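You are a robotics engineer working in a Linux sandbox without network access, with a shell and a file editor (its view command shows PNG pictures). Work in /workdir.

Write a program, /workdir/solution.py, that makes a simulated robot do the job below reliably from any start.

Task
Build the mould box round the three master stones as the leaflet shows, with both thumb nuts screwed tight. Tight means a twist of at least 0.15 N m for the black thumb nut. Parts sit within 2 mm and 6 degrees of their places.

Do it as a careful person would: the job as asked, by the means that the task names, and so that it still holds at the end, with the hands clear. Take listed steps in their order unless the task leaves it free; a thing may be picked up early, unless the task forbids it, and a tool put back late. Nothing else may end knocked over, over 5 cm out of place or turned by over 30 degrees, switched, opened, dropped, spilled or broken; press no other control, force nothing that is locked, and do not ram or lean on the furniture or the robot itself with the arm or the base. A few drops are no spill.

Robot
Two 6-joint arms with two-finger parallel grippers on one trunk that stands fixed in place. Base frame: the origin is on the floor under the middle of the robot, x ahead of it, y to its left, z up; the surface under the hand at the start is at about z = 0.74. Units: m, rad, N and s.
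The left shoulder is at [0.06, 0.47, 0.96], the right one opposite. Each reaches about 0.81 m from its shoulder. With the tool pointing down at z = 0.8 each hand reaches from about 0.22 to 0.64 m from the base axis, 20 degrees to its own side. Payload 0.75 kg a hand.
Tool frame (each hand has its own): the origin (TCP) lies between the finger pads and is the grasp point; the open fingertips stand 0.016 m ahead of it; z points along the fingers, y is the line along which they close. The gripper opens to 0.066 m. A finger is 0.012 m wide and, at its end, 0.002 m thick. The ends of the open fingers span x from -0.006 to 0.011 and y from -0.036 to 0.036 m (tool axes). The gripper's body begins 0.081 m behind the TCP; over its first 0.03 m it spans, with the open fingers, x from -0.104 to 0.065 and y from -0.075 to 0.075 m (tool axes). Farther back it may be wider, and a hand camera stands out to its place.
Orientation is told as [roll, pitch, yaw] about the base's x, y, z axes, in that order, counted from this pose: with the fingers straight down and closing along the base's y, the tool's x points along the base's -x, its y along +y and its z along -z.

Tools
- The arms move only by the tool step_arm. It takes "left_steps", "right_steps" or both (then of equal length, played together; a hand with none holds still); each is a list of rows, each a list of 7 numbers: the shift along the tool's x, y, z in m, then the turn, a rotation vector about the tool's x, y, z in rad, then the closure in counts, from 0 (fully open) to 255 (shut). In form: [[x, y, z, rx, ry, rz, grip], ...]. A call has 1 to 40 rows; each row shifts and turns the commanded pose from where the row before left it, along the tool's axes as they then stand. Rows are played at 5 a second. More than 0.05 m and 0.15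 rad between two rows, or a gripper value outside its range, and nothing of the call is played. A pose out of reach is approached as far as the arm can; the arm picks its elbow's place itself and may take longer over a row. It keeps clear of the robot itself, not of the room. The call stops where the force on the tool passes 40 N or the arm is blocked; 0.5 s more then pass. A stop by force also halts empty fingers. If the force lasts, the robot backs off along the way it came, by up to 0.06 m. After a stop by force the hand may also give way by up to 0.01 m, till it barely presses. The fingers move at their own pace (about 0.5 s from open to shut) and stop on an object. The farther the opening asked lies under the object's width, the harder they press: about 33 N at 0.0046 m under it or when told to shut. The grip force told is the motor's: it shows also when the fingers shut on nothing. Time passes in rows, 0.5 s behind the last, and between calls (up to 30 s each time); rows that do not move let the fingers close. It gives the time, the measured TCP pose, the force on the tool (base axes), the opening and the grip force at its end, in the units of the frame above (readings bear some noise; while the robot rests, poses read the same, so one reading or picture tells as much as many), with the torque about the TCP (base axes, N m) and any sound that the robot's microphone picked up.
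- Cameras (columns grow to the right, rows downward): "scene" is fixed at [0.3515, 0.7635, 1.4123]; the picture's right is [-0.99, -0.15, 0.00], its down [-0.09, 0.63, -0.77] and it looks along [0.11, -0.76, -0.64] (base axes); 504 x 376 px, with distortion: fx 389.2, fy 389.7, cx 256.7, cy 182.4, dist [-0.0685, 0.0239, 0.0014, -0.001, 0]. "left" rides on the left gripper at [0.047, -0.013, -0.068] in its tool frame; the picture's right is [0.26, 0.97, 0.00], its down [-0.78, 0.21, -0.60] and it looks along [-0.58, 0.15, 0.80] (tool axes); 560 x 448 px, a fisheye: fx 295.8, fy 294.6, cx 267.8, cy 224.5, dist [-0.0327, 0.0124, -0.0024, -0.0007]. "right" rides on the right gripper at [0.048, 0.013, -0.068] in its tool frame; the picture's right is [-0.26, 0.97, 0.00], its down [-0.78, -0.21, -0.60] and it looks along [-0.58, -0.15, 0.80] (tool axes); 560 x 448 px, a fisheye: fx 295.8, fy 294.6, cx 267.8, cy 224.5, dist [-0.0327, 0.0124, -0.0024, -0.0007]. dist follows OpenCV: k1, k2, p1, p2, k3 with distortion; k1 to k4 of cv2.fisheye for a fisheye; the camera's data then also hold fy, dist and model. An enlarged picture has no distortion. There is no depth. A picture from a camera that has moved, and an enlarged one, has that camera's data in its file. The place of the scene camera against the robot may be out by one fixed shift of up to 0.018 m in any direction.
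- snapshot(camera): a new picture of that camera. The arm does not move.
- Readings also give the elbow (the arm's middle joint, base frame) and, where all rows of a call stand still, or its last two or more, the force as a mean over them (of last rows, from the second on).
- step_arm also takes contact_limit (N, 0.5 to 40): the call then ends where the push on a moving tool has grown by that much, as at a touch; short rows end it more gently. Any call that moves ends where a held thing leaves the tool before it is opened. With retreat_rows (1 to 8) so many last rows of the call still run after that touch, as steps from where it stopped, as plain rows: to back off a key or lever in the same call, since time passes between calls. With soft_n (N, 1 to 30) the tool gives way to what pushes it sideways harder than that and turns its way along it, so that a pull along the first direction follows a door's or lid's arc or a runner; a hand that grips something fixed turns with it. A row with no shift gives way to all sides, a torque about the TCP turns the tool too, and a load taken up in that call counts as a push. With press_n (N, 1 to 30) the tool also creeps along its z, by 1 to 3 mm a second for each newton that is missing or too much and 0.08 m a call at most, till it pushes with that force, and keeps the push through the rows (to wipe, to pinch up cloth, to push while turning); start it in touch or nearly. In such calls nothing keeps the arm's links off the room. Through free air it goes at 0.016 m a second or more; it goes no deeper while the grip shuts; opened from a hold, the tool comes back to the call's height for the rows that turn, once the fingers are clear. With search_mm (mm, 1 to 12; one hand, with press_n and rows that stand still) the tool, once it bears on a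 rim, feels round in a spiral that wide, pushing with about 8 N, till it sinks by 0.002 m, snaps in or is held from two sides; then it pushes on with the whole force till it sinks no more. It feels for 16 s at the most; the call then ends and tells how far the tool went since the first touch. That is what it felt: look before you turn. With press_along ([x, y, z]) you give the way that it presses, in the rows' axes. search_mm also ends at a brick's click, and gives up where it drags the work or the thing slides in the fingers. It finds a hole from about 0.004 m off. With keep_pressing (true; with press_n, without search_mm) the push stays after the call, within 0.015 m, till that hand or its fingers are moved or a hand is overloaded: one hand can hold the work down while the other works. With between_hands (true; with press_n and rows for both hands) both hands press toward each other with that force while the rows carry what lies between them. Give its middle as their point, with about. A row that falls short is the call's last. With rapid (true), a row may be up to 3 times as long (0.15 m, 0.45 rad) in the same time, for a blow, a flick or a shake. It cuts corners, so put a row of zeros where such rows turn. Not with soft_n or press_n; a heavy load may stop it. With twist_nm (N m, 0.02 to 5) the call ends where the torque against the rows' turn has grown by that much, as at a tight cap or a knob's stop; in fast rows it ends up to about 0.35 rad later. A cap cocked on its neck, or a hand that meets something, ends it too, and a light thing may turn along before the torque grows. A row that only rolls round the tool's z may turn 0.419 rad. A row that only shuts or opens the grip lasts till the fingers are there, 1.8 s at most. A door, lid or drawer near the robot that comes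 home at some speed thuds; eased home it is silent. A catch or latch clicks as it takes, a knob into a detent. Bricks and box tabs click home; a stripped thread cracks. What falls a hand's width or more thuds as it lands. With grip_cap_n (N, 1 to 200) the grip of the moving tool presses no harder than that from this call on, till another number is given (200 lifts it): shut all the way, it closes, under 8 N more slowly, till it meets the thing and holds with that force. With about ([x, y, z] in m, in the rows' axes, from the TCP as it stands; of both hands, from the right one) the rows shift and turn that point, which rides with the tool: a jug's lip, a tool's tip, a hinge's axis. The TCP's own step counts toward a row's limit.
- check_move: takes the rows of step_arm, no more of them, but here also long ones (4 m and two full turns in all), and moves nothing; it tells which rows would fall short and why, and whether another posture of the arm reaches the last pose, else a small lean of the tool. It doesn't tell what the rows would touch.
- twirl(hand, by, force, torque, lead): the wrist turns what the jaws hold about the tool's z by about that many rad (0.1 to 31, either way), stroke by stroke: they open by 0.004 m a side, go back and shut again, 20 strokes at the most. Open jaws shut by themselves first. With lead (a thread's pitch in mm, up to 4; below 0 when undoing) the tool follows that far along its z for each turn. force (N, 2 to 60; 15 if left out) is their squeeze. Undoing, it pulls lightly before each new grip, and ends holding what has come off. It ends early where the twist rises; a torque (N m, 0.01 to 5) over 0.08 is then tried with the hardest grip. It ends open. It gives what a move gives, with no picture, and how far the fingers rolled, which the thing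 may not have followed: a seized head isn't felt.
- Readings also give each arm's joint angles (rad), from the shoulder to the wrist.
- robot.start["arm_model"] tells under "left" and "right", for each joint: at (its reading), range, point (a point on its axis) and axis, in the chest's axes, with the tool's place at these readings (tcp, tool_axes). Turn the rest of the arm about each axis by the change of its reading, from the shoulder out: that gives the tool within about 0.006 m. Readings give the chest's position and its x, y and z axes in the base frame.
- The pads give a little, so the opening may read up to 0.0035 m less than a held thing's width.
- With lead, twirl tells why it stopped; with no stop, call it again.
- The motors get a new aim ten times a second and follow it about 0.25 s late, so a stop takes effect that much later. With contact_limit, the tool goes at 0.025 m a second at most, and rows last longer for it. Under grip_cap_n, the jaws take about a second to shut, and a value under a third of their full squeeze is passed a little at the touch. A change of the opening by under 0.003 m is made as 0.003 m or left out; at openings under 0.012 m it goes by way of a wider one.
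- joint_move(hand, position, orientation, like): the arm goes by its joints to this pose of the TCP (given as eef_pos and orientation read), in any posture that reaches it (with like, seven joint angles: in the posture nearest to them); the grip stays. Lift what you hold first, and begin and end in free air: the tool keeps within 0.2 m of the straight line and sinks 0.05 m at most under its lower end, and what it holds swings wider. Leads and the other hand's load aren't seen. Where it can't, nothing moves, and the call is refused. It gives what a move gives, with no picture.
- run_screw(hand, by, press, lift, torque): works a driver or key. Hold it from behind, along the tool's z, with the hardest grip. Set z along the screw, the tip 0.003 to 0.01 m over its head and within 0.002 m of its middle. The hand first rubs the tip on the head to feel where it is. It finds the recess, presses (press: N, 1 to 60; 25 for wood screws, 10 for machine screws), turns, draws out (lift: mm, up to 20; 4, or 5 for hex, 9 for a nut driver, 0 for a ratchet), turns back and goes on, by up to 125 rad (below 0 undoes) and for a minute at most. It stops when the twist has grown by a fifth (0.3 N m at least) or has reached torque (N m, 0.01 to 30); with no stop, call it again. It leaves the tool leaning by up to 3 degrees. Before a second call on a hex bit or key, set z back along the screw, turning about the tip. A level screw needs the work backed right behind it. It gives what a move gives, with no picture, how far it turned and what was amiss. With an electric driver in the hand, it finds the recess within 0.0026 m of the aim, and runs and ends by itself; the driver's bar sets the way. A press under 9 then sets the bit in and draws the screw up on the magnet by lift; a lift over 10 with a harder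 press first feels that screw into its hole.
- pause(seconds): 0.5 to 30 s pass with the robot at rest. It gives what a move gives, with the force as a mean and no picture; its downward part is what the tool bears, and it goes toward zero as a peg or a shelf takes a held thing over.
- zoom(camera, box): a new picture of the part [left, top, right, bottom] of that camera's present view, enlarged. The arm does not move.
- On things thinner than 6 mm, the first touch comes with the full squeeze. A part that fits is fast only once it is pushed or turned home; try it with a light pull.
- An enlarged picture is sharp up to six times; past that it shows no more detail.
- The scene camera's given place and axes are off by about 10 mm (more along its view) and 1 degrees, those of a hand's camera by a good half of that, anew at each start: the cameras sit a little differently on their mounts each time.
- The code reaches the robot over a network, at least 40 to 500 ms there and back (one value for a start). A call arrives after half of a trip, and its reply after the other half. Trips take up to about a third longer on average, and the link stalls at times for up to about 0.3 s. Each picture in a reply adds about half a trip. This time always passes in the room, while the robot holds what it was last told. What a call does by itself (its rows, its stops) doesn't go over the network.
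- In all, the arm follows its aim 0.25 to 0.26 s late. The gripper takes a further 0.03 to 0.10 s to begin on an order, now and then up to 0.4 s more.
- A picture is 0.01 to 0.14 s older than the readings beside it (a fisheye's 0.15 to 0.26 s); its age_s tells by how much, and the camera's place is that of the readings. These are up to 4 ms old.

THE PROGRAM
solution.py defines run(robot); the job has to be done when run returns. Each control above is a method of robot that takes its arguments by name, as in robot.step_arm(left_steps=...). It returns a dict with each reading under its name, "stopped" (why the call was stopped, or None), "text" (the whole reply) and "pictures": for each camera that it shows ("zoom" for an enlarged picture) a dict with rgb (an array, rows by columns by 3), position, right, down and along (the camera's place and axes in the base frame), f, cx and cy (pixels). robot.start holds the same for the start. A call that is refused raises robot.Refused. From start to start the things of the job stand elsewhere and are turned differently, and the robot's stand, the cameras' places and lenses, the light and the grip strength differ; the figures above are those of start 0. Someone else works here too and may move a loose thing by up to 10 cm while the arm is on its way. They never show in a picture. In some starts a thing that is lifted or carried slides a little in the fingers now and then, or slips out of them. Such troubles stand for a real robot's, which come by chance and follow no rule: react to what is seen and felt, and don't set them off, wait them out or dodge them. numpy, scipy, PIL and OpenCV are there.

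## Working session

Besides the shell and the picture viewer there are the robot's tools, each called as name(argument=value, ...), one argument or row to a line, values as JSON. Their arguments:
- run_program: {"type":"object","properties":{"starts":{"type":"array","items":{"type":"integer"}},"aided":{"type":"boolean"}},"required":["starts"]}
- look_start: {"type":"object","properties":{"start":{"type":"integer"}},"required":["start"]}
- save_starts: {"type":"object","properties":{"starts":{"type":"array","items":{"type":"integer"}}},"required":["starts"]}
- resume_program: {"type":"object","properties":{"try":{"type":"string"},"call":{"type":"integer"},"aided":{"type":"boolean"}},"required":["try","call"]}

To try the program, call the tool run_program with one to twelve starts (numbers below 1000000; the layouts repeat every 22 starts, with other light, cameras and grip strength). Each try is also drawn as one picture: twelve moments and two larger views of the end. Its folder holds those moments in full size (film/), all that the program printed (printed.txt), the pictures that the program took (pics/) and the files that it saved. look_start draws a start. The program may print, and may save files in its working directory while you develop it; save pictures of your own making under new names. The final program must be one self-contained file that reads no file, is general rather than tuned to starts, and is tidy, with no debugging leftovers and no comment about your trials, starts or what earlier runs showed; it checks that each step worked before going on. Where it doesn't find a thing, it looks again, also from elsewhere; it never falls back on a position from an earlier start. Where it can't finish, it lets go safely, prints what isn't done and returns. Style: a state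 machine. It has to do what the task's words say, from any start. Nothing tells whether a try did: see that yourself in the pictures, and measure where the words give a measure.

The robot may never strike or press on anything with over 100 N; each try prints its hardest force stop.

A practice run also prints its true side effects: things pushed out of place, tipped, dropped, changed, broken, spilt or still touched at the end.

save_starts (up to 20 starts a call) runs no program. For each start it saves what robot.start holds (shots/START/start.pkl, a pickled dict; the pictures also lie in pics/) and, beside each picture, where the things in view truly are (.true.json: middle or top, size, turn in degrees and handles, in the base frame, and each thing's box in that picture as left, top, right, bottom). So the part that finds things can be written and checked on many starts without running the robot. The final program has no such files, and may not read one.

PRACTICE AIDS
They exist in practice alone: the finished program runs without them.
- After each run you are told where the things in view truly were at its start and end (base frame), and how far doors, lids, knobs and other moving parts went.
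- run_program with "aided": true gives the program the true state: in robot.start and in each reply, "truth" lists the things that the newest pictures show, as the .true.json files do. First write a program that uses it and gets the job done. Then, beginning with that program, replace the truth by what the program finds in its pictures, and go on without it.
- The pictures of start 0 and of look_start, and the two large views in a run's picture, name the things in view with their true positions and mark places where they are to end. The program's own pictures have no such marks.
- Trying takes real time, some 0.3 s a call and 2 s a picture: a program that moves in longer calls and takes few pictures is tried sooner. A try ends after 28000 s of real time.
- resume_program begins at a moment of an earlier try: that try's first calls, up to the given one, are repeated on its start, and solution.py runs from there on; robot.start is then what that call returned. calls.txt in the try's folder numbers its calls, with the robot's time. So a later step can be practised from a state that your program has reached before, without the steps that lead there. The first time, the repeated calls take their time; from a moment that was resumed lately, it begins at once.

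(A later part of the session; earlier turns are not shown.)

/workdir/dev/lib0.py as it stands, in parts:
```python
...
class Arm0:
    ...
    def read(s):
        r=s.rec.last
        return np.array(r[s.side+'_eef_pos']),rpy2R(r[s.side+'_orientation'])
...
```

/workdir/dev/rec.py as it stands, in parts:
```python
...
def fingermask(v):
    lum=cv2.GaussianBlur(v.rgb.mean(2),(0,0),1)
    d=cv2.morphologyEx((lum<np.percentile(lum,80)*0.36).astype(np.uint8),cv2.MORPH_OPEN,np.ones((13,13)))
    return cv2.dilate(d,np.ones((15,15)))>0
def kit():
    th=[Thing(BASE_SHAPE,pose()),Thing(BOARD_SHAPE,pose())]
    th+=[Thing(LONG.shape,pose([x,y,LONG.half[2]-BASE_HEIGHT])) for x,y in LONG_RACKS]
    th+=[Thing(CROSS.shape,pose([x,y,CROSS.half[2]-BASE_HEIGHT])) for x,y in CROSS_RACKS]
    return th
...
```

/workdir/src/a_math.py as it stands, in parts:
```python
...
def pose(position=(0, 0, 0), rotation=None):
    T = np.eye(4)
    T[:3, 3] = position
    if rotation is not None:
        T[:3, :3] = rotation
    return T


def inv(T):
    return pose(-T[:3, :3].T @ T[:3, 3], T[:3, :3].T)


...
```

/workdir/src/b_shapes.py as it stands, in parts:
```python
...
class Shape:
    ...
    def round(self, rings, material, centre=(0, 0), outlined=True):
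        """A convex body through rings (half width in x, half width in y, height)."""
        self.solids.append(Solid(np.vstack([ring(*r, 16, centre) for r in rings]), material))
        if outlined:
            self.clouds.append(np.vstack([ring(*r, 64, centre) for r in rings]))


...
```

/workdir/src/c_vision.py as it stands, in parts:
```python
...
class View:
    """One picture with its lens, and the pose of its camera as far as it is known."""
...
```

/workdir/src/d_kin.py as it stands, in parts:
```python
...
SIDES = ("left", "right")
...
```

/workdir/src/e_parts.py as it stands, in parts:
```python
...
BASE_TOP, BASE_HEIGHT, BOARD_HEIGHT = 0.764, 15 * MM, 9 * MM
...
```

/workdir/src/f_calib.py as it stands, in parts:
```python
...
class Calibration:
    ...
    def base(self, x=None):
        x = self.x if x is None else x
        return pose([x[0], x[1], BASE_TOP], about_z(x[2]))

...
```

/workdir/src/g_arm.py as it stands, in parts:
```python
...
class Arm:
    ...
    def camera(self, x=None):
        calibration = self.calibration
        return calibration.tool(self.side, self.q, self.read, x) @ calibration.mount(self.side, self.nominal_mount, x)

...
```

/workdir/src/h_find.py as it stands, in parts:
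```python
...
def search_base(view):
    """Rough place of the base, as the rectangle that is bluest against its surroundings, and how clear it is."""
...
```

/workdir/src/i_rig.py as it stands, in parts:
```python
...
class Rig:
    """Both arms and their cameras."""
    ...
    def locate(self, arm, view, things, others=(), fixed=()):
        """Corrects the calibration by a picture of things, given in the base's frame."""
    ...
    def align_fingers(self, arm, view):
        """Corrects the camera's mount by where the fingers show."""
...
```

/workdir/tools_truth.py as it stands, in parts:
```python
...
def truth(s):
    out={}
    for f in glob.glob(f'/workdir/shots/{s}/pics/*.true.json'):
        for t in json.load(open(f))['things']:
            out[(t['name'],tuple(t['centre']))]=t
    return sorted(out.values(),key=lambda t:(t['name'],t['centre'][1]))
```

```bash
cd /workdir; cat > dev/s1.py <<'E'
exec(open('/workdir/dev/load.py').read())
exec(open('/workdir/dev/rec.py').read())
sys.path.insert(0,'/workdir'); import tools_truth
class Fake:
    def __init__(s,st): s.start=st
out=[]
for s in list(range(20))+list(range(22,42)):
    st=pickle.load(open(f'/workdir/shots/{s}/start.pkl','rb')); TT=tools_truth.truth(s%22)+tools_truth.truth(s%22+22)
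    b=[t for t in TT if 'base' in t['name']][0]['centre']
    for k,side in enumerate(SIDES):
        rig=Rig(Fake(st)); a=rig.arms[k]; v=View(st['pictures'][side],a.camera())
        g=rig.align_fingers(a,v); bl=v.blind.copy(); v.blind|=fingermask(v); m,x=search_base(v); v.blind=bl
        if m<.2: print(s,side,'none %.2f'%m); continue
        rig.calibration.x[:3]=x; f=rig.locate(a,v,kit()); 
        print(s,side,'fing %.2f search %.2f fit %d %.2f'%(g.score,m,f.count,f.score),((rig.calibration.x[:3]-[b[0],b[1],0])*1e3).round())
        if f.score>.45: out.append((s,side,pose([b[0],b[1],BASE_TOP])@inv(rig.calibration.base())@v.cam,pose([b[0],b[1],BASE_TOP])@inv(rig.calibration.base())@a.tool,b))
pickle.dump(out,open('/workdir/dev/s1.pkl','wb'))
E
python3 dev/s1.py | awk '{printf "%s;  ", $0} NR%2==0{print ""}'
```

```text
0 left fing 0.76 search 0.38 fit 412 0.65 [ -7.  -0. -24.];  0 right fing 0.75 search 0.52 fit 580 0.71 [-22.  23.  75.];  
1 left fing 0.77 search 0.62 fit 507 0.68 [ -5.   5. -35.];  1 right fing 0.63 search 0.74 fit 717 0.62 [-8.  7. 65.];  
2 left fing 0.73 search 0.58 fit 605 0.63 [ 27.   7. 103.];  2 right fing 0.69 search 0.76 fit 723 0.69 [ 1. -1. 25.];  
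3 left fing 0.80 search 0.73 fit 548 0.70 [ 6.  4. -5.];  3 right fing 0.64 search 0.79 fit 653 0.62 [  5. -15. -64.];  
4 left fing 0.80 search 0.60 fit 507 0.74 [ -1.   7. -19.];  4 right fing 0.71 search 0.76 fit 721 0.66 [  8. -12. -37.];  
5 left fing 0.66 search 0.68 fit 578 0.61 [ -6.  -3. -36.];  5 right fing 0.72 search 0.58 fit 577 0.70 [  4.   2. -13.];  
6 left fing 0.82 search 0.47 fit 507 0.71 [ -3.  -8. -37.];  6 right fing 0.66 search 0.54 fit 422 0.58 [-4.  3. 36.];  
7 left fing 0.75 search 0.70 fit 557 0.67 [ 4.  7. 35.];  7 right fing 0.70 search 0.72 fit 691 0.61 [-7.  5. 48.];  
8 left fing 0.86 search 0.64 fit 403 0.75 [ -9. -10. -34.];  8 right fing 0.78 search 0.79 fit 653 0.70 [-5. -2. 22.];  
9 left fing 0.79 search 0.67 fit 567 0.67 [  3.   1. -24.];  9 right fing 0.69 search 0.51 fit 550 0.63 [ 2. -9. -9.];  
10 left fing 0.74 search 0.71 fit 530 0.65 [-14.  -8. -89.];  10 right fing 0.65 search 0.77 fit 787 0.58 [-14.   9.  32.];  
11 left fing 0.83 search 0.54 fit 455 0.54 [27. -4. 95.];  11 right fing 0.72 search 0.78 fit 602 0.66 [ 8. -5. -2.];  
12 left fing 0.77 search 0.68 fit 479 0.75 [ 8.  2. 33.];  12 right fing 0.67 search 0.68 fit 709 0.55 [ 2. -4. 28.];  
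13 left fing 0.78 search 0.48 fit 619 0.68 [15.  3. 31.];  13 right fing 0.53 search 0.72 fit 818 0.54 [ -2.  -7. -53.];  
14 left fing 0.79 search 0.70 fit 545 0.67 [ 7.  5. 16.];  14 right fing 0.75 search 0.79 fit 662 0.71 [ 9.  1. 44.];  
15 left fing 0.78 search 0.74 fit 654 0.65 [ 6.  3. 30.];  15 right fing 0.71 search 0.72 fit 570 0.70 [ 5. -5. -3.];  
16 left none 0.17;  16 right fing 0.77 search 0.66 fit 656 0.70 [-0.  1. 17.];  
17 left fing 0.81 search 0.43 fit 549 0.70 [ 4.  4. 10.];  17 right fing 0.77 search 0.50 fit 637 0.70 [  9. -11. -35.];  
18 left none 0.00;  18 right fing 0.74 search 0.71 fit 629 0.67 [-3.  5.  7.];  
19 left fing 0.79 search 0.33 fit 421 0.73 [-14. -13. -51.];  19 right fing 0.61 search 0.64 fit 678 0.56 [ 8. -7. -2.];  
22 left fing 0.84 search 0.68 fit 515 0.69 [ -9.  -4. -41.];  22 right fing 0.72 search 0.56 fit 614 0.60 [-21.  24.  83.];  
23 left fing 0.78 search 0.64 fit 487 0.60 [ -4.   4. -30.];  23 right fing 0.70 search 0.75 fit 708 0.68 [-11.   9.  71.];  
24 left fing 0.80 search 0.71 fit 674 0.64 [ 22.  12. 103.];  24 right fing 0.66 search 0.74 fit 716 0.59 [ 2. -1. 22.];  
25 left fing 0.76 search 0.70 fit 483 0.67 [ 3.  5. -4.];  25 right fing 0.58 search 0.64 fit 545 0.63 [  6. -11. -49.];  
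26 left fing 0.82 search 0.62 fit 482 0.68 [ -3.   8. -15.];  26 right fing 0.67 search 0.75 fit 745 0.68 [  7.  -8. -14.];  
27 left fing 0.74 search 0.57 fit 387 0.73 [-10.  -8. -40.];  27 right fing 0.69 search 0.55 fit 592 0.64 [0. 5. 3.];  
28 left fing 0.68 search 0.38 fit 455 0.64 [ -7. -12. -60.];  28 right fing 0.76 search 0.55 fit 579 0.58 [-1. 10. 51.];  
29 left fing 0.75 search 0.71 fit 682 0.66 [ 7.  3. 37.];  29 right fing 0.62 search 0.68 fit 595 0.65 [-3.  3. 25.];  
30 left fing 0.83 search 0.44 fit 503 0.66 [ -6. -11. -35.];  30 right fing 0.64 search 0.56 fit 586 0.64 [-6. -5. 15.];  
31 left fing 0.74 search 0.57 fit 568 0.73 [  3.  -0. -20.];  31 right fing 0.83 search 0.60 fit 623 0.66 [ -2. -10.  -7.];  
32 left fing 0.83 search 0.77 fit 565 0.69 [-13.  -6. -85.];  32 right fing 0.64 search 0.79 fit 767 0.71 [-11.  11.  38.];  
33 left fing 0.79 search 0.51 fit 505 0.64 [18.  2. 90.];  33 right fing 0.63 search 0.74 fit 718 0.63 [ 8. -5.  3.];  
34 left fing 0.76 search 0.65 fit 590 0.67 [ 6.  1. 32.];  34 right fing 0.69 search 0.78 fit 640 0.66 [ 8.  2. 15.];  
35 left fing 0.75 search 0.54 fit 570 0.72 [13.  4. 30.];  35 right fing 0.62 search 0.77 fit 641 0.67 [  5.  -6. -39.];  
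36 left fing 0.83 search 0.74 fit 679 0.65 [ 9.  5. 19.];  36 right fing 0.81 search 0.65 fit 767 0.61 [ 7. -6. 24.];  
37 left fing 0.66 search 0.66 fit 451 0.78 [ 7.  4. 39.];  37 right fing 0.69 search 0.68 fit 549 0.71 [ 4. -3. -6.];  
38 left fing 0.83 search 0.35 fit 415 0.73 [ 8. 14. 45.];  38 right fing 0.71 search 0.60 fit 562 0.70 [-2.  1. 15.];  
39 left fing 0.75 search 0.53 fit 441 0.65 [4. 2. 4.];  39 right fing 0.81 search 0.65 fit 597 0.71 [  7. -13. -39.];  
40 left fing 0.76 search 0.39 fit 444 0.65 [ 1.  3. 21.];  40 right fing 0.75 search 0.54 fit 614 0.68 [-4.  2. 14.];  
41 left fing 0.86 search 0.60 fit 517 0.73 [-13. -12. -48.];  41 right fing 0.78 search 0.57 fit 625 0.67 [ 9. -6.  1.];  
```

```bash
cd /workdir; ls; wc -l src/* dev/*.py; cat src/a_math.py src/b_shapes.py
```

```text
dev
mont.py
pics
runs
shots
solution.py
src
start0
tools_truth.py
  100 src/a_math.py
   82 src/b_shapes.py
  267 src/c_vision.py
   83 src/d_kin.py
  123 src/e_parts.py
   78 src/f_calib.py
   72 src/g_arm.py
   23 src/h_find.py
   77 src/i_rig.py
   47 dev/ba.py
    6 dev/build.py
   18 dev/c1.py
   32 dev/e1.py
   18 dev/f1.py
    7 dev/f2.py
   19 dev/g0.py
   40 dev/g1.py
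   30 dev/g2.py
   20 dev/g3.py
   26 dev/g4.py
   50 dev/g5.py
   30 dev/h1.py
   32 dev/h2.py
   13 dev/h3.py
   41 dev/k1.py
   30 dev/kin.py
   26 dev/lay.py
   41 dev/lib0.py
   21 dev/load.py
   25 dev/m1.py
   41 dev/rec.py
   17 dev/s1.py
    6 dev/sh.py
   24 dev/x1.py
   10 dev/x1a.py
   28 dev/x2.py
   11 dev/x2a.py
   16 dev/x3.py
   12 dev/x3a.py
   16 dev/x3b.py
   28 dev/x4.py
 1686 total
from functools import cached_property

import cv2
import numpy as np
from scipy.ndimage import gaussian_filter1d
from scipy.spatial import ConvexHull
from scipy.spatial.transform import Rotation

# ---------------------------------------------------------------- rigid motions

X, Y, Z = np.eye(3)
MM = 1e-3
DEG = np.pi / 180
TOOL_DOWN = np.diag([-1.0, 1.0, -1.0])


def rot(vector):
    """Rotation matrix of a rotation vector."""
    return cv2.Rodrigues(np.asarray(vector, float).reshape(3, 1))[0]


def rotvec(matrix):
    return Rotation.from_matrix(matrix).as_rotvec()


def pose(position=(0, 0, 0), rotation=None):
    T = np.eye(4)
    T[:3, 3] = position
    if rotation is not None:
        T[:3, :3] = rotation
    return T


def inv(T):
    return pose(-T[:3, :3].T @ T[:3, 3], T[:3, :3].T)


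def apply(T, points):
    return np.asarray(points) @ T[:3, :3].T + T[:3, 3]


def shifted(T, shift):
    return pose(T[:3, 3] + shift, T[:3, :3])


def nudged(T, twist):
    """T shifted by twist[:3] and turned about its own origin by twist[3:], in outer axes."""
    return pose(T[:3, 3] + twist[:3], rot(twist[3:]) @ T[:3, :3])


def between(A, B):
    """The twist for which nudged(A, twist) is B."""
    return np.r_[B[:3, 3] - A[:3, 3], rotvec(B[:3, :3] @ A[:3, :3].T)]


def unit(v):
    return v / (np.linalg.norm(v, axis=-1, keepdims=True) + 1e-12)


def norm(v):
    return float(np.linalg.norm(v))


def skew(v):
    return np.array([[0, -v[2], v[1]], [v[2], 0, -v[0]], [-v[1], v[0], 0.0]])


def lever(arm):
    """Carries a twist about one point over to a point that lies `arm` farther."""
    M = np.eye(6)
    M[:3, 3:] = -skew(arm)
    return M


def spread(shift, turn):
    """Covariance of a twist from standard deviations in mm and degrees."""
    return np.diag(np.r_[np.broadcast_to(shift, 3) * MM, np.broadcast_to(turn, 3) * DEG] ** 2)


def turned(cov, R):
    M = np.kron(np.eye(2), R)
    return M @ cov @ M.T


def heading(v):
    return float(np.arctan2(v[1], v[0]))


def wrap(angle, period=2 * np.pi):
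    return (angle + period / 2) % period - period / 2


def tilt_of(T):
    return float(np.arccos(np.clip(T[2, 2], -1, 1)))


def orthonormal(M):
    U, _, V = np.linalg.svd(M)
    return U @ V


# ---------------------------------------------------------------- what the parts look like

WOOD, SLATE, WHITE, TEAL, STONE, ORANGE, BLACK, FINGER, UNKNOWN = range(9)
# Logarithms of brightness, red over green and blue over green, each against those of the wood.
LOOKS = np.array([[0, 0, 0], [-0.45, -0.24, 0.42], [0.25, -0.15, 0.27], [-0.45, -0.85, 0.30],
                  [-0.10, -0.16, 0.28], [-0.15, 0.40, -0.25], [-1.0, -0.18, 0.35], [-1.3, -0.12, 0.25], [0, 0, 0]])
SHADE = 0.45
TRUST = np.array([0.5, 1.0, 1.0])
TABLE_Z = 0.74


def polyline(corners, closed=False, pitch=1.0 * MM):
    """Points along a line through the corners, each with the stretch of line that it stands for."""
    corners = np.asarray(corners, float)
    if closed:
        corners = np.vstack([corners, corners[:1]])
    legs = np.diff(corners, axis=0)
    counts = np.maximum(np.round(np.linalg.norm(legs, axis=1) / pitch).astype(int), 1)
    leg = np.repeat(np.arange(len(legs)), counts)
    share = (np.arange(len(leg)) - np.repeat(np.cumsum(counts) - counts, counts) + 0.5) / counts[leg]
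    return corners[leg] + legs[leg] * share[:, None], legs[leg] / counts[leg, None]


def ring(a, b, z, count=48, centre=(0, 0)):
    angles = np.arange(count) * 2 * np.pi / count
    return np.c_[centre[0] + a * np.cos(angles), centre[1] + b * np.sin(angles), np.full(count, z)]


def box_corners(low, high):
    return np.array([[x, y, z] for x in (low[0], high[0]) for y in (low[1], high[1]) for z in (low[2], high[2])], float)


class Solid:
    """A convex piece of one material."""

    def __init__(self, corners, material):
        faces = np.unique(np.round(ConvexHull(corners).equations, 7), axis=0)
        self.normals, self.levels, self.material = faces[:, :3], -faces[:, 3] - 0.05 * MM, material
        self.corners = corners
        self.middle = (corners.min(0) + corners.max(0)) / 2
        self.radius = np.linalg.norm(corners - self.middle, axis=1).max()


class Shape:
    """Convex pieces that hide things, and the edges and round outlines that show in pictures."""

    def __init__(self):
        self.solids, self.clouds = [], []
        self.points, self.tangents, self.marks = np.zeros((3, 0, 3))

    def box(self, low, high, material):
        self.solids.append(Solid(box_corners(low, high), material))

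    def line(self, corners, closed=False, hollow=0):
        """An edge; with `hollow`, the rim of a dark hollow on that side (1: left, seen from above)."""
        points, tangents = polyline(corners, closed)
        self.points = np.vstack([self.points, points])
        self.tangents = np.vstack([self.tangents, tangents])
        self.marks = np.vstack([self.marks, hollow * unit(np.cross(Z, tangents))])

    def block(self, low, high, material):
        self.box(low, high, material)
        corners = box_corners(low, high)
        for i in range(8):
            for bit in (1, 2, 4):
                if not i & bit:
                    self.line(corners[[i, i | bit]])

    def round(self, rings, material, centre=(0, 0), outlined=True):
        """A convex body through rings (half width in x, half width in y, height)."""
        self.solids.append(Solid(np.vstack([ring(*r, 16, centre) for r in rings]), material))
        if outlined:
            self.clouds.append(np.vstack([ring(*r, 64, centre) for r in rings]))


class Thing:
    """A shape at a pose."""

    def __init__(self, shape, T):
        self.shape, self.T = shape, T
```

```bash
cd /workdir; cat src/c_vision.py src/d_kin.py
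```

```text
# ---------------------------------------------------------------- pictures


class View:
    """One picture with its lens, and the pose of its camera as far as it is known."""

    def __init__(self, picture, cam=None):
        self.rgb = np.asarray(picture["rgb"]).astype(np.float32)
        self.height, self.width = self.rgb.shape[:2]
        self.focal = np.array([picture["f"], picture.get("fy", picture["f"])], float)
        self.centre = np.array([picture["cx"], picture["cy"]], float)
        self.fisheye = picture.get("model") == "fisheye"
        self.dist = np.asarray(picture.get("dist", np.zeros(5)), float)
        axes = np.array([picture["right"], picture["down"], picture["along"]], float).T
        self.told = pose(picture["position"], orthonormal(axes))
        self.cam = self.told if cam is None else cam
        blank = (self.rgb.max(2) < 1).astype(np.uint8)
        blank = cv2.morphologyEx(blank, cv2.MORPH_OPEN, np.ones((5, 5), np.uint8))
        self.blind = cv2.dilate(blank, np.ones((9, 9), np.uint8)) > 0

    def project(self, points):
        x, y, z = apply(inv(self.cam), points).T
        k = self.dist
        if self.fisheye:
            r = np.hypot(x, y) + 1e-12
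            angle = np.minimum(np.arctan2(r, z), 1.7)
            a = angle ** 2
            scale = angle * (1 + a * (k[0] + a * (k[1] + a * (k[2] + a * k[3])))) / r
            return np.stack([x * scale, y * scale], -1) * self.focal + self.centre
        z = np.maximum(z, 1e-4)
        x, y = x / z, y / z
        a = np.minimum(x * x + y * y, 2.0)
        scale = 1 + a * (k[0] + a * (k[1] + a * k[4]))
        u = x * scale + 2 * k[2] * x * y + k[3] * (a + 2 * x * x)
        v = y * scale + 2 * k[3] * x * y + k[2] * (a + 2 * y * y)
        return np.stack([u, v], -1) * self.focal + self.centre

    def rays(self, pixels):
        """Unit directions, in the base frame, of the given pixels."""
        K = np.array([[self.focal[0], 0, self.centre[0]], [0, self.focal[1], self.centre[1]], [0, 0, 1]])
        pixels = np.asarray(pixels, float).reshape(-1, 1, 2)
        undistort = cv2.fisheye.undistortPoints if self.fisheye else cv2.undistortPoints
        flat = undistort(pixels, K, self.dist).reshape(-1, 2)
        return unit(np.c_[flat, np.ones(len(flat))]) @ self.cam[:3, :3].T

    def on_level(self, pixels, z):
        """Where the pixels' rays meet the level z."""
        rays, eye = self.rays(pixels), self.cam[:3, 3]
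        return eye + rays * ((z - eye[2]) / np.minimum(rays[:, 2], -1e-3))[:, None]

    def shows(self, pixels, border=3):
        u, v = pixels.T
        inside = (u > border) & (u < self.width - 1 - border) & (v > border) & (v < self.height - 1 - border)
        inside[inside] = ~self.blind[v[inside].astype(int), u[inside].astype(int)]
        return inside

    def sample(self, pixels):
        pixels = pixels.astype(np.float32)
        return cv2.remap(self.rgb, pixels[..., 0], pixels[..., 1], cv2.INTER_LINEAR, borderMode=cv2.BORDER_REPLICATE)

    @cached_property
    def tones(self):
        """Logarithms of brightness, red over green and blue over green."""
        return features(np.log(cv2.GaussianBlur(self.rgb, (0, 0), 0.8) + 6))

    def tones_at(self, points):
        """Tones where the points show, and which of them do."""
        pixels = self.project(points)
        shown = self.shows(pixels)
        u, v = np.where(shown[:, None], np.round(pixels), 0).astype(int).T
        return self.tones[v, u], shown


def cast(eye, rays, things):
    """First hit of each ray: its distance, its material and how far its face looks up."""
    depth = np.where(rays[:, 2] < -1e-3, (TABLE_Z - 0.02 - eye[2]) / np.minimum(rays[:, 2], -1e-3), 9.0)
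    material = np.full(len(rays), WOOD)
    upward = np.ones(len(rays))
    for thing in things:
        R = thing.T[:3, :3]
        origin, local = (eye - thing.T[:3, 3]) @ R, rays @ R
        for solid in thing.shape.solids:
            offset = solid.middle - origin
            along = local @ offset
            near = np.flatnonzero(offset @ offset - np.maximum(along, 0) ** 2 < solid.radius ** 2)
            if not len(near):
                continue
            slope = local[near] @ solid.normals.T
            with np.errstate(divide="ignore", invalid="ignore"):
                meet = (solid.levels - solid.normals @ origin) / slope
            entries = np.where(slope < 0, meet, -np.inf)
            face = entries.argmax(1)
            enter = entries[np.arange(len(near)), face]
            hit = (enter < np.where(slope >= 0, meet, np.inf).min(1)) & (enter > 0) & (enter < depth[near])
            depth[near[hit]] = enter[hit]
            material[near[hit]] = solid.material
            upward[near[hit]] = solid.normals[face[hit]] @ R[2]
    return depth, material, upward


def outline(points, eye):
    """Points and tangents along the outline of a convex cloud as seen from the eye."""
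    ahead = unit(points.mean(0) - eye)
    across = unit(np.cross(ahead, X if abs(ahead[0]) < 0.8 else Y))
    offsets = points - eye
    flat = offsets @ np.c_[across, np.cross(ahead, across)] / np.maximum(offsets @ ahead, 1e-4)[:, None]
    corners = points[cv2.convexHull(flat.astype(np.float32), returnPoints=False).ravel()]
    return polyline(corners, closed=True)


def features(change):
    """Relative changes of red, green and blue as changes of brightness and two hues."""
    red, green, blue = np.moveaxis(change, -1, 0)
    return np.stack([(red + green + blue) / 3, red - green, blue - green], -1)


class Edges:
    """The edges of some things that a view should show, with the colour step due across each."""

    def __init__(self, view, things, scene, spacing):
        eye = view.cam[:3, 3]
        points, tangents, marks, owner = [], [], [], []
        for index, thing in enumerate(things):
            shape, local_eye = thing.shape, apply(inv(thing.T), eye)
            groups = [(shape.points, shape.tangents, shape.marks)]
            for cloud in shape.clouds:
                p, t = outline(cloud, local_eye)
                groups.append((p, t, np.zeros_like(p)))
            for p, t, m in groups:
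                points.append(apply(thing.T, p))
                tangents.append(t @ thing.T[:3, :3].T)
                marks.append(m @ thing.T[:3, :3].T)
                owner.append(np.full(len(p), index))
        points, tangents, marks, owner = map(np.concatenate, (points, tangents, marks, owner))
        pixels = view.project(points)
        along = view.project(points + tangents * 0.1) - pixels
        length = np.linalg.norm(along, axis=1) * 10
        steps = np.floor(np.cumsum(np.minimum(length, spacing)) / spacing + 1e-6)
        keep = view.shows(pixels) & (np.diff(steps, prepend=-1) > 0) & (length > 1e-3)
        self.count = 0
        if not keep.any():
            return
        points, marks, owner, pixels, along = points[keep], marks[keep], owner[keep], pixels[keep], unit(along[keep])
        normal = along[:, ::-1] * [1, -1]
        rays = np.concatenate([unit(points - eye), view.rays(pixels - normal * 1.5), view.rays(pixels + normal * 1.5)])
        depth, material, upward = (a.reshape(3, -1) for a in cast(eye, rays, scene))
        distance = np.linalg.norm(points - eye, axis=1)
        step = LOOKS[material[2]] - LOOKS[material[1]]
        step[:, 0] += SHADE * (np.maximum(upward[2], 0) - np.maximum(upward[1], 0))
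        side = np.sign(((view.project(points + marks * 1e-4) - pixels) * normal).sum(1))
        marked = marks.any(1) & (material[1] == material[2])
        step[marked, 0] = -0.5 * side[marked]
        seen = (depth[0] > distance - 2.5 * MM) & (depth[1:].min(0) > distance - 12 * MM)
        seen &= (material != UNKNOWN).all(0) & (np.linalg.norm(step * TRUST, axis=1) > 0.12)
        self.count = int(seen.sum())
        self.points, self.owner, self.pixels = points[seen], owner[seen], pixels[seen]
        self.normal, self.along, self.step = normal[seen], along[seen], step[seen]
        self.marked, self.material = marked[seen], material[1:, seen].T
        self.gradient = np.stack([((view.project(self.points + axis * 1e-5) - self.pixels) * self.normal).sum(1)
                                  for axis in np.eye(3)], -1) / 1e-5

    def jacobian(self, pivot):
        """Pixels that each edge moves across itself for a twist of the things about the pivot."""
        return np.c_[self.gradient, np.cross(self.points - pivot, self.gradient)]

    def profile(self, view, reach, pitch):
        """How well the picture shows the due step, from 0 to 1, at offsets across each edge."""
        offsets = np.arange(-np.ceil(reach / pitch), np.ceil(reach / pitch) + 1) * pitch
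        pixels = self.pixels[:, None] + self.normal[:, None] * offsets[None, :, None]
        colour = sum(view.sample(pixels + self.along[:, None] * k) for k in (-1.5, 0, 1.5)) / 3 + 10
        slope = gaussian_filter1d(colour, max(0.7 / pitch, 0.7), axis=1, order=1, mode="nearest") / pitch
        level = gaussian_filter1d(colour, 5 / pitch, axis=1, mode="nearest")
        change = features(slope / level) * TRUST * 3.2
        due = self.step * TRUST
        size = np.linalg.norm(due, axis=1)[:, None]
        match = np.einsum("nsc,nc->ns", change, due) / size
        fitting = np.maximum(match, 0) ** 2 / (np.linalg.norm(change, axis=2) + 0.02)
        strength = fitting / (0.06 + 0.25 * size)
        strength *= view.shows(pixels.reshape(-1, 2), 1).reshape(strength.shape)
        return offsets, strength


def peaks(offsets, strength):
    """The three clearest steps along each profile: their offsets and their weights."""
    left, middle, right = strength[:, :-2], strength[:, 1:-1], strength[:, 2:]
    height = np.where((middle >= left) & (middle > right), middle, 0)
    order = np.argsort(-height, axis=1)[:, :4]
    left, middle, right, height = (np.take_along_axis(a, order, 1) for a in (left, middle, right, height))
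    fine = 0.5 * (left - right) / np.minimum(left - 2 * middle + right, -1e-9)
    place = offsets[order + 1] + np.clip(fine, -0.5, 0.5) * (offsets[1] - offsets[0])
    weight = height ** 2 / (height ** 2 + 0.5) * (height / (height[:, :1] + 1e-9)) ** 0.5
    return place, weight


def settle(J, place, weight, mean, cov, start, widths, noise):
    """Pulls the edges to the steps near them, within narrowing widths, against a Gaussian prior."""
    prior, x = np.linalg.inv(cov), start
    for width in widths:
        miss = place - (J @ x)[:, None]
        pull = weight * np.exp(-0.5 * (miss / width) ** 2)
        share = pull / (pull.sum(1, keepdims=True) + 0.15)
        w = share.sum(1) / max(noise, 1.5 * width) ** 2
        aim = (share * place).sum(1) / (share.sum(1) + 1e-9)
        info = J.T @ (J * w[:, None])
        x = np.linalg.solve(info + prior, J.T @ (w * aim) + prior @ mean)
    return x, info, pull.max(1)


class Fit:
    """Outcome of laying things' edges on a picture: the twist that does it, and how sure it is."""

    def __init__(self, twist, info=None, support=(), edges=None):
        self.twist, self.edges, self.support = twist, edges, np.asarray(support)
        self.info = np.zeros((6, 6)) if info is None else info
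        self.count = len(self.support)
        self.score = float(self.support.mean()) if self.count else 0.0


EDGE_NOISE = 2.0


def fit_edges(view, things, carried, fixed, pivot, cov, spacing=5.0):
    """Finds the twist about the pivot that lays the things' edges on the picture's.

    The things in `carried` move along and those in `fixed` stay; both only hide edges.
    """
    twist, now = np.zeros(6), cov
    random = np.random.default_rng(0)
    result = Fit(twist)
    for round_ in range(6):
        motion = nudged(pose(pivot), twist) @ pose(-pivot)
        movers = [Thing(t.shape, motion @ t.T) for t in things]
        scene = movers + [Thing(t.shape, motion @ t.T) for t in carried] + list(fixed)
        edges = Edges(view, movers, scene, spacing)
        if edges.count < 8:
            return Fit(twist)
        J = edges.jacobian(pivot + twist[:3])
        wander = np.percentile(np.sqrt(np.einsum("ni,ij,nj->n", J, now, J)), 85)
        reach = float(np.clip(3 * wander + 4, 6, 70))
        place, weight = peaks(*edges.profile(view, reach, 0.5 if reach < 12 else 1.0))
        starts = [np.zeros(6)]
        width = float(np.clip(wander / 3, 1.5, 7))
        if wander > 2.5:
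            guesses = random.multivariate_normal(np.zeros(6), now * 1.5, 1500, method="eigh")
            few = slice(None, None, max(1, edges.count // 200))
            miss = place[few] - (guesses @ J[few].T)[:, :, None]
            merit = (weight[few] / (1 + (miss / width) ** 2)).max(2).sum(1)
            starts += list(guesses[np.argsort(-merit)[:10]])
        final = 0.8 if wander < 12 else 1.5
        widths = np.r_[np.geomspace(width * 1.3, final, 8), final, final]
        best = None
        for start in starts:
            x, info, support = settle(J, place, weight, -twist, cov, start, widths, EDGE_NOISE)
            total = twist + x
            merit = support.sum() - total @ np.linalg.solve(cov, total) * max(0.3, edges.count / 400)
            if best is None or merit > best[0]:
                best = merit, x, info, support
        _, x, info, support = best
        twist = between(pose(pivot), nudged(nudged(pose(pivot), twist), x))
        result = Fit(twist, info, support, edges)
        moved = float(np.abs(J @ x).max())
        if moved < 0.7 and reach < 12:
            break
        now = np.linalg.inv(np.linalg.inv(now) * 4 + info / (1 + moved ** 2))
    return result


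# ---------------------------------------------------------------- the arms' geometry

SIDES = ("left", "right")
USED_JOINTS = [0, 1, 3, 4, 5, 6]


def about_y(a):
    c, s = np.cos(a), np.sin(a)
    return np.array([[c, 0, s], [0, 1, 0], [-s, 0, c]])


def about_z(a):
    c, s = np.cos(a), np.sin(a)
    return np.array([[c, -s, 0], [s, c, 0], [0, 0, 1]])


class Linkage:
    """Waist, shoulder, elbow and a three-joint wrist; every angle counts about +z or +y when upright."""

    def __init__(self, start, side):
        model = start["arm_model"][side]
        points = np.array(model["point"], float)[USED_JOINTS]
        axes = np.array(model["axis"], float)[USED_JOINTS]
        self.signs = np.array([1.0, 1, 1, 1, 1, 1])
        self.signs[[0, 3, 5]] = np.sign(axes[0, 2])
        self.limits = np.sort(np.array(model["range"], float)[USED_JOINTS] * self.signs[:, None], axis=1)
        self.shoulder = points[1] + np.round(start["chest position"], 3)
        at = np.array(model["at"], float)[USED_JOINTS] * self.signs
        self.upper = (about_z(at[0]) @ about_y(at[1])).T @ (points[2] - points[1]) * [1, 0, 1]
        self.forearm = norm(points[4] - points[2])
        self.hand = norm(np.array(model["tcp"]) - points[4])

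    def frames(self, q):
        """Tool pose, and a point on each joint's axis with that axis."""
        waist = about_z(q[0])
        fore = waist @ about_y(q[1] + q[2])
        rolled = fore @ about_z(q[3])
        R = rolled @ about_y(q[4]) @ about_z(q[5])
        elbow = self.shoulder + waist @ about_y(q[1]) @ self.upper
        wrist = elbow + fore[:, 2] * self.forearm
        points = np.array([self.shoulder, self.shoulder, elbow, wrist, wrist, wrist])
        axes = np.array([Z, waist[:, 1], waist[:, 1], fore[:, 2], rolled[:, 1], R[:, 2]])
        return pose(wrist + R[:, 2] * self.hand, R), points, axes

    def forward(self, q):
        return self.frames(q)[0]

    def jacobian(self, q):
        T, points, axes = self.frames(q)
        return np.vstack([np.cross(axes, T[:3, 3] - points).T, axes.T])

    def inverse(self, T):
        """Joint angles with the elbow up, or None where the wrist can't get there."""
        reach = T[:3, 3] - T[:3, 2] * self.hand - self.shoulder
        upper, span = norm(self.upper), norm(reach)
        cosine = (span ** 2 - upper ** 2 - self.forearm ** 2) / (2 * upper * self.forearm)
        if abs(cosine) > 1:
            return None
        bend, crank = np.arccos(cosine), np.arctan2(self.upper[0], self.upper[2])
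        lead = np.arctan2(self.forearm * np.sin(bend), upper + self.forearm * cosine)
        q0 = heading(reach)
        q1 = np.arctan2(np.hypot(reach[0], reach[1]), reach[2]) - lead - crank
        q2 = bend + crank
        W = (about_z(q0) @ about_y(q1 + q2)).T @ T[:3, :3]
        return np.array([q0, q1, q2, np.arctan2(W[1, 2], W[0, 2]), np.arccos(np.clip(W[2, 2], -1, 1)),
                         np.arctan2(W[2, 1], -W[2, 0])])

    def weight_torque(self, q):
        """Rough torque of the arm's own weight on each joint."""
        T, points, axes = self.frames(q)
        masses = [(1, 0.8, 0.3 * points[1] + 0.7 * points[2]), (2, 0.7, 0.35 * points[2] + 0.65 * points[4]),
                  (4, 0.8, T[:3, 3] - 0.12 * T[:3, 2])]
        torque = np.zeros(6)
        for last, mass, centre in masses:
            torque[:last + 1] += (axes * np.cross(centre - points, -9.81 * mass * Z)).sum(1)[:last + 1]
        return torque


def read_pose(reply, side):
    R = Rotation.from_euler("xyz", reply[side + "_orientation"]).as_matrix() @ TOOL_DOWN
    return pose(reply[side + "_eef_pos"], R)
```

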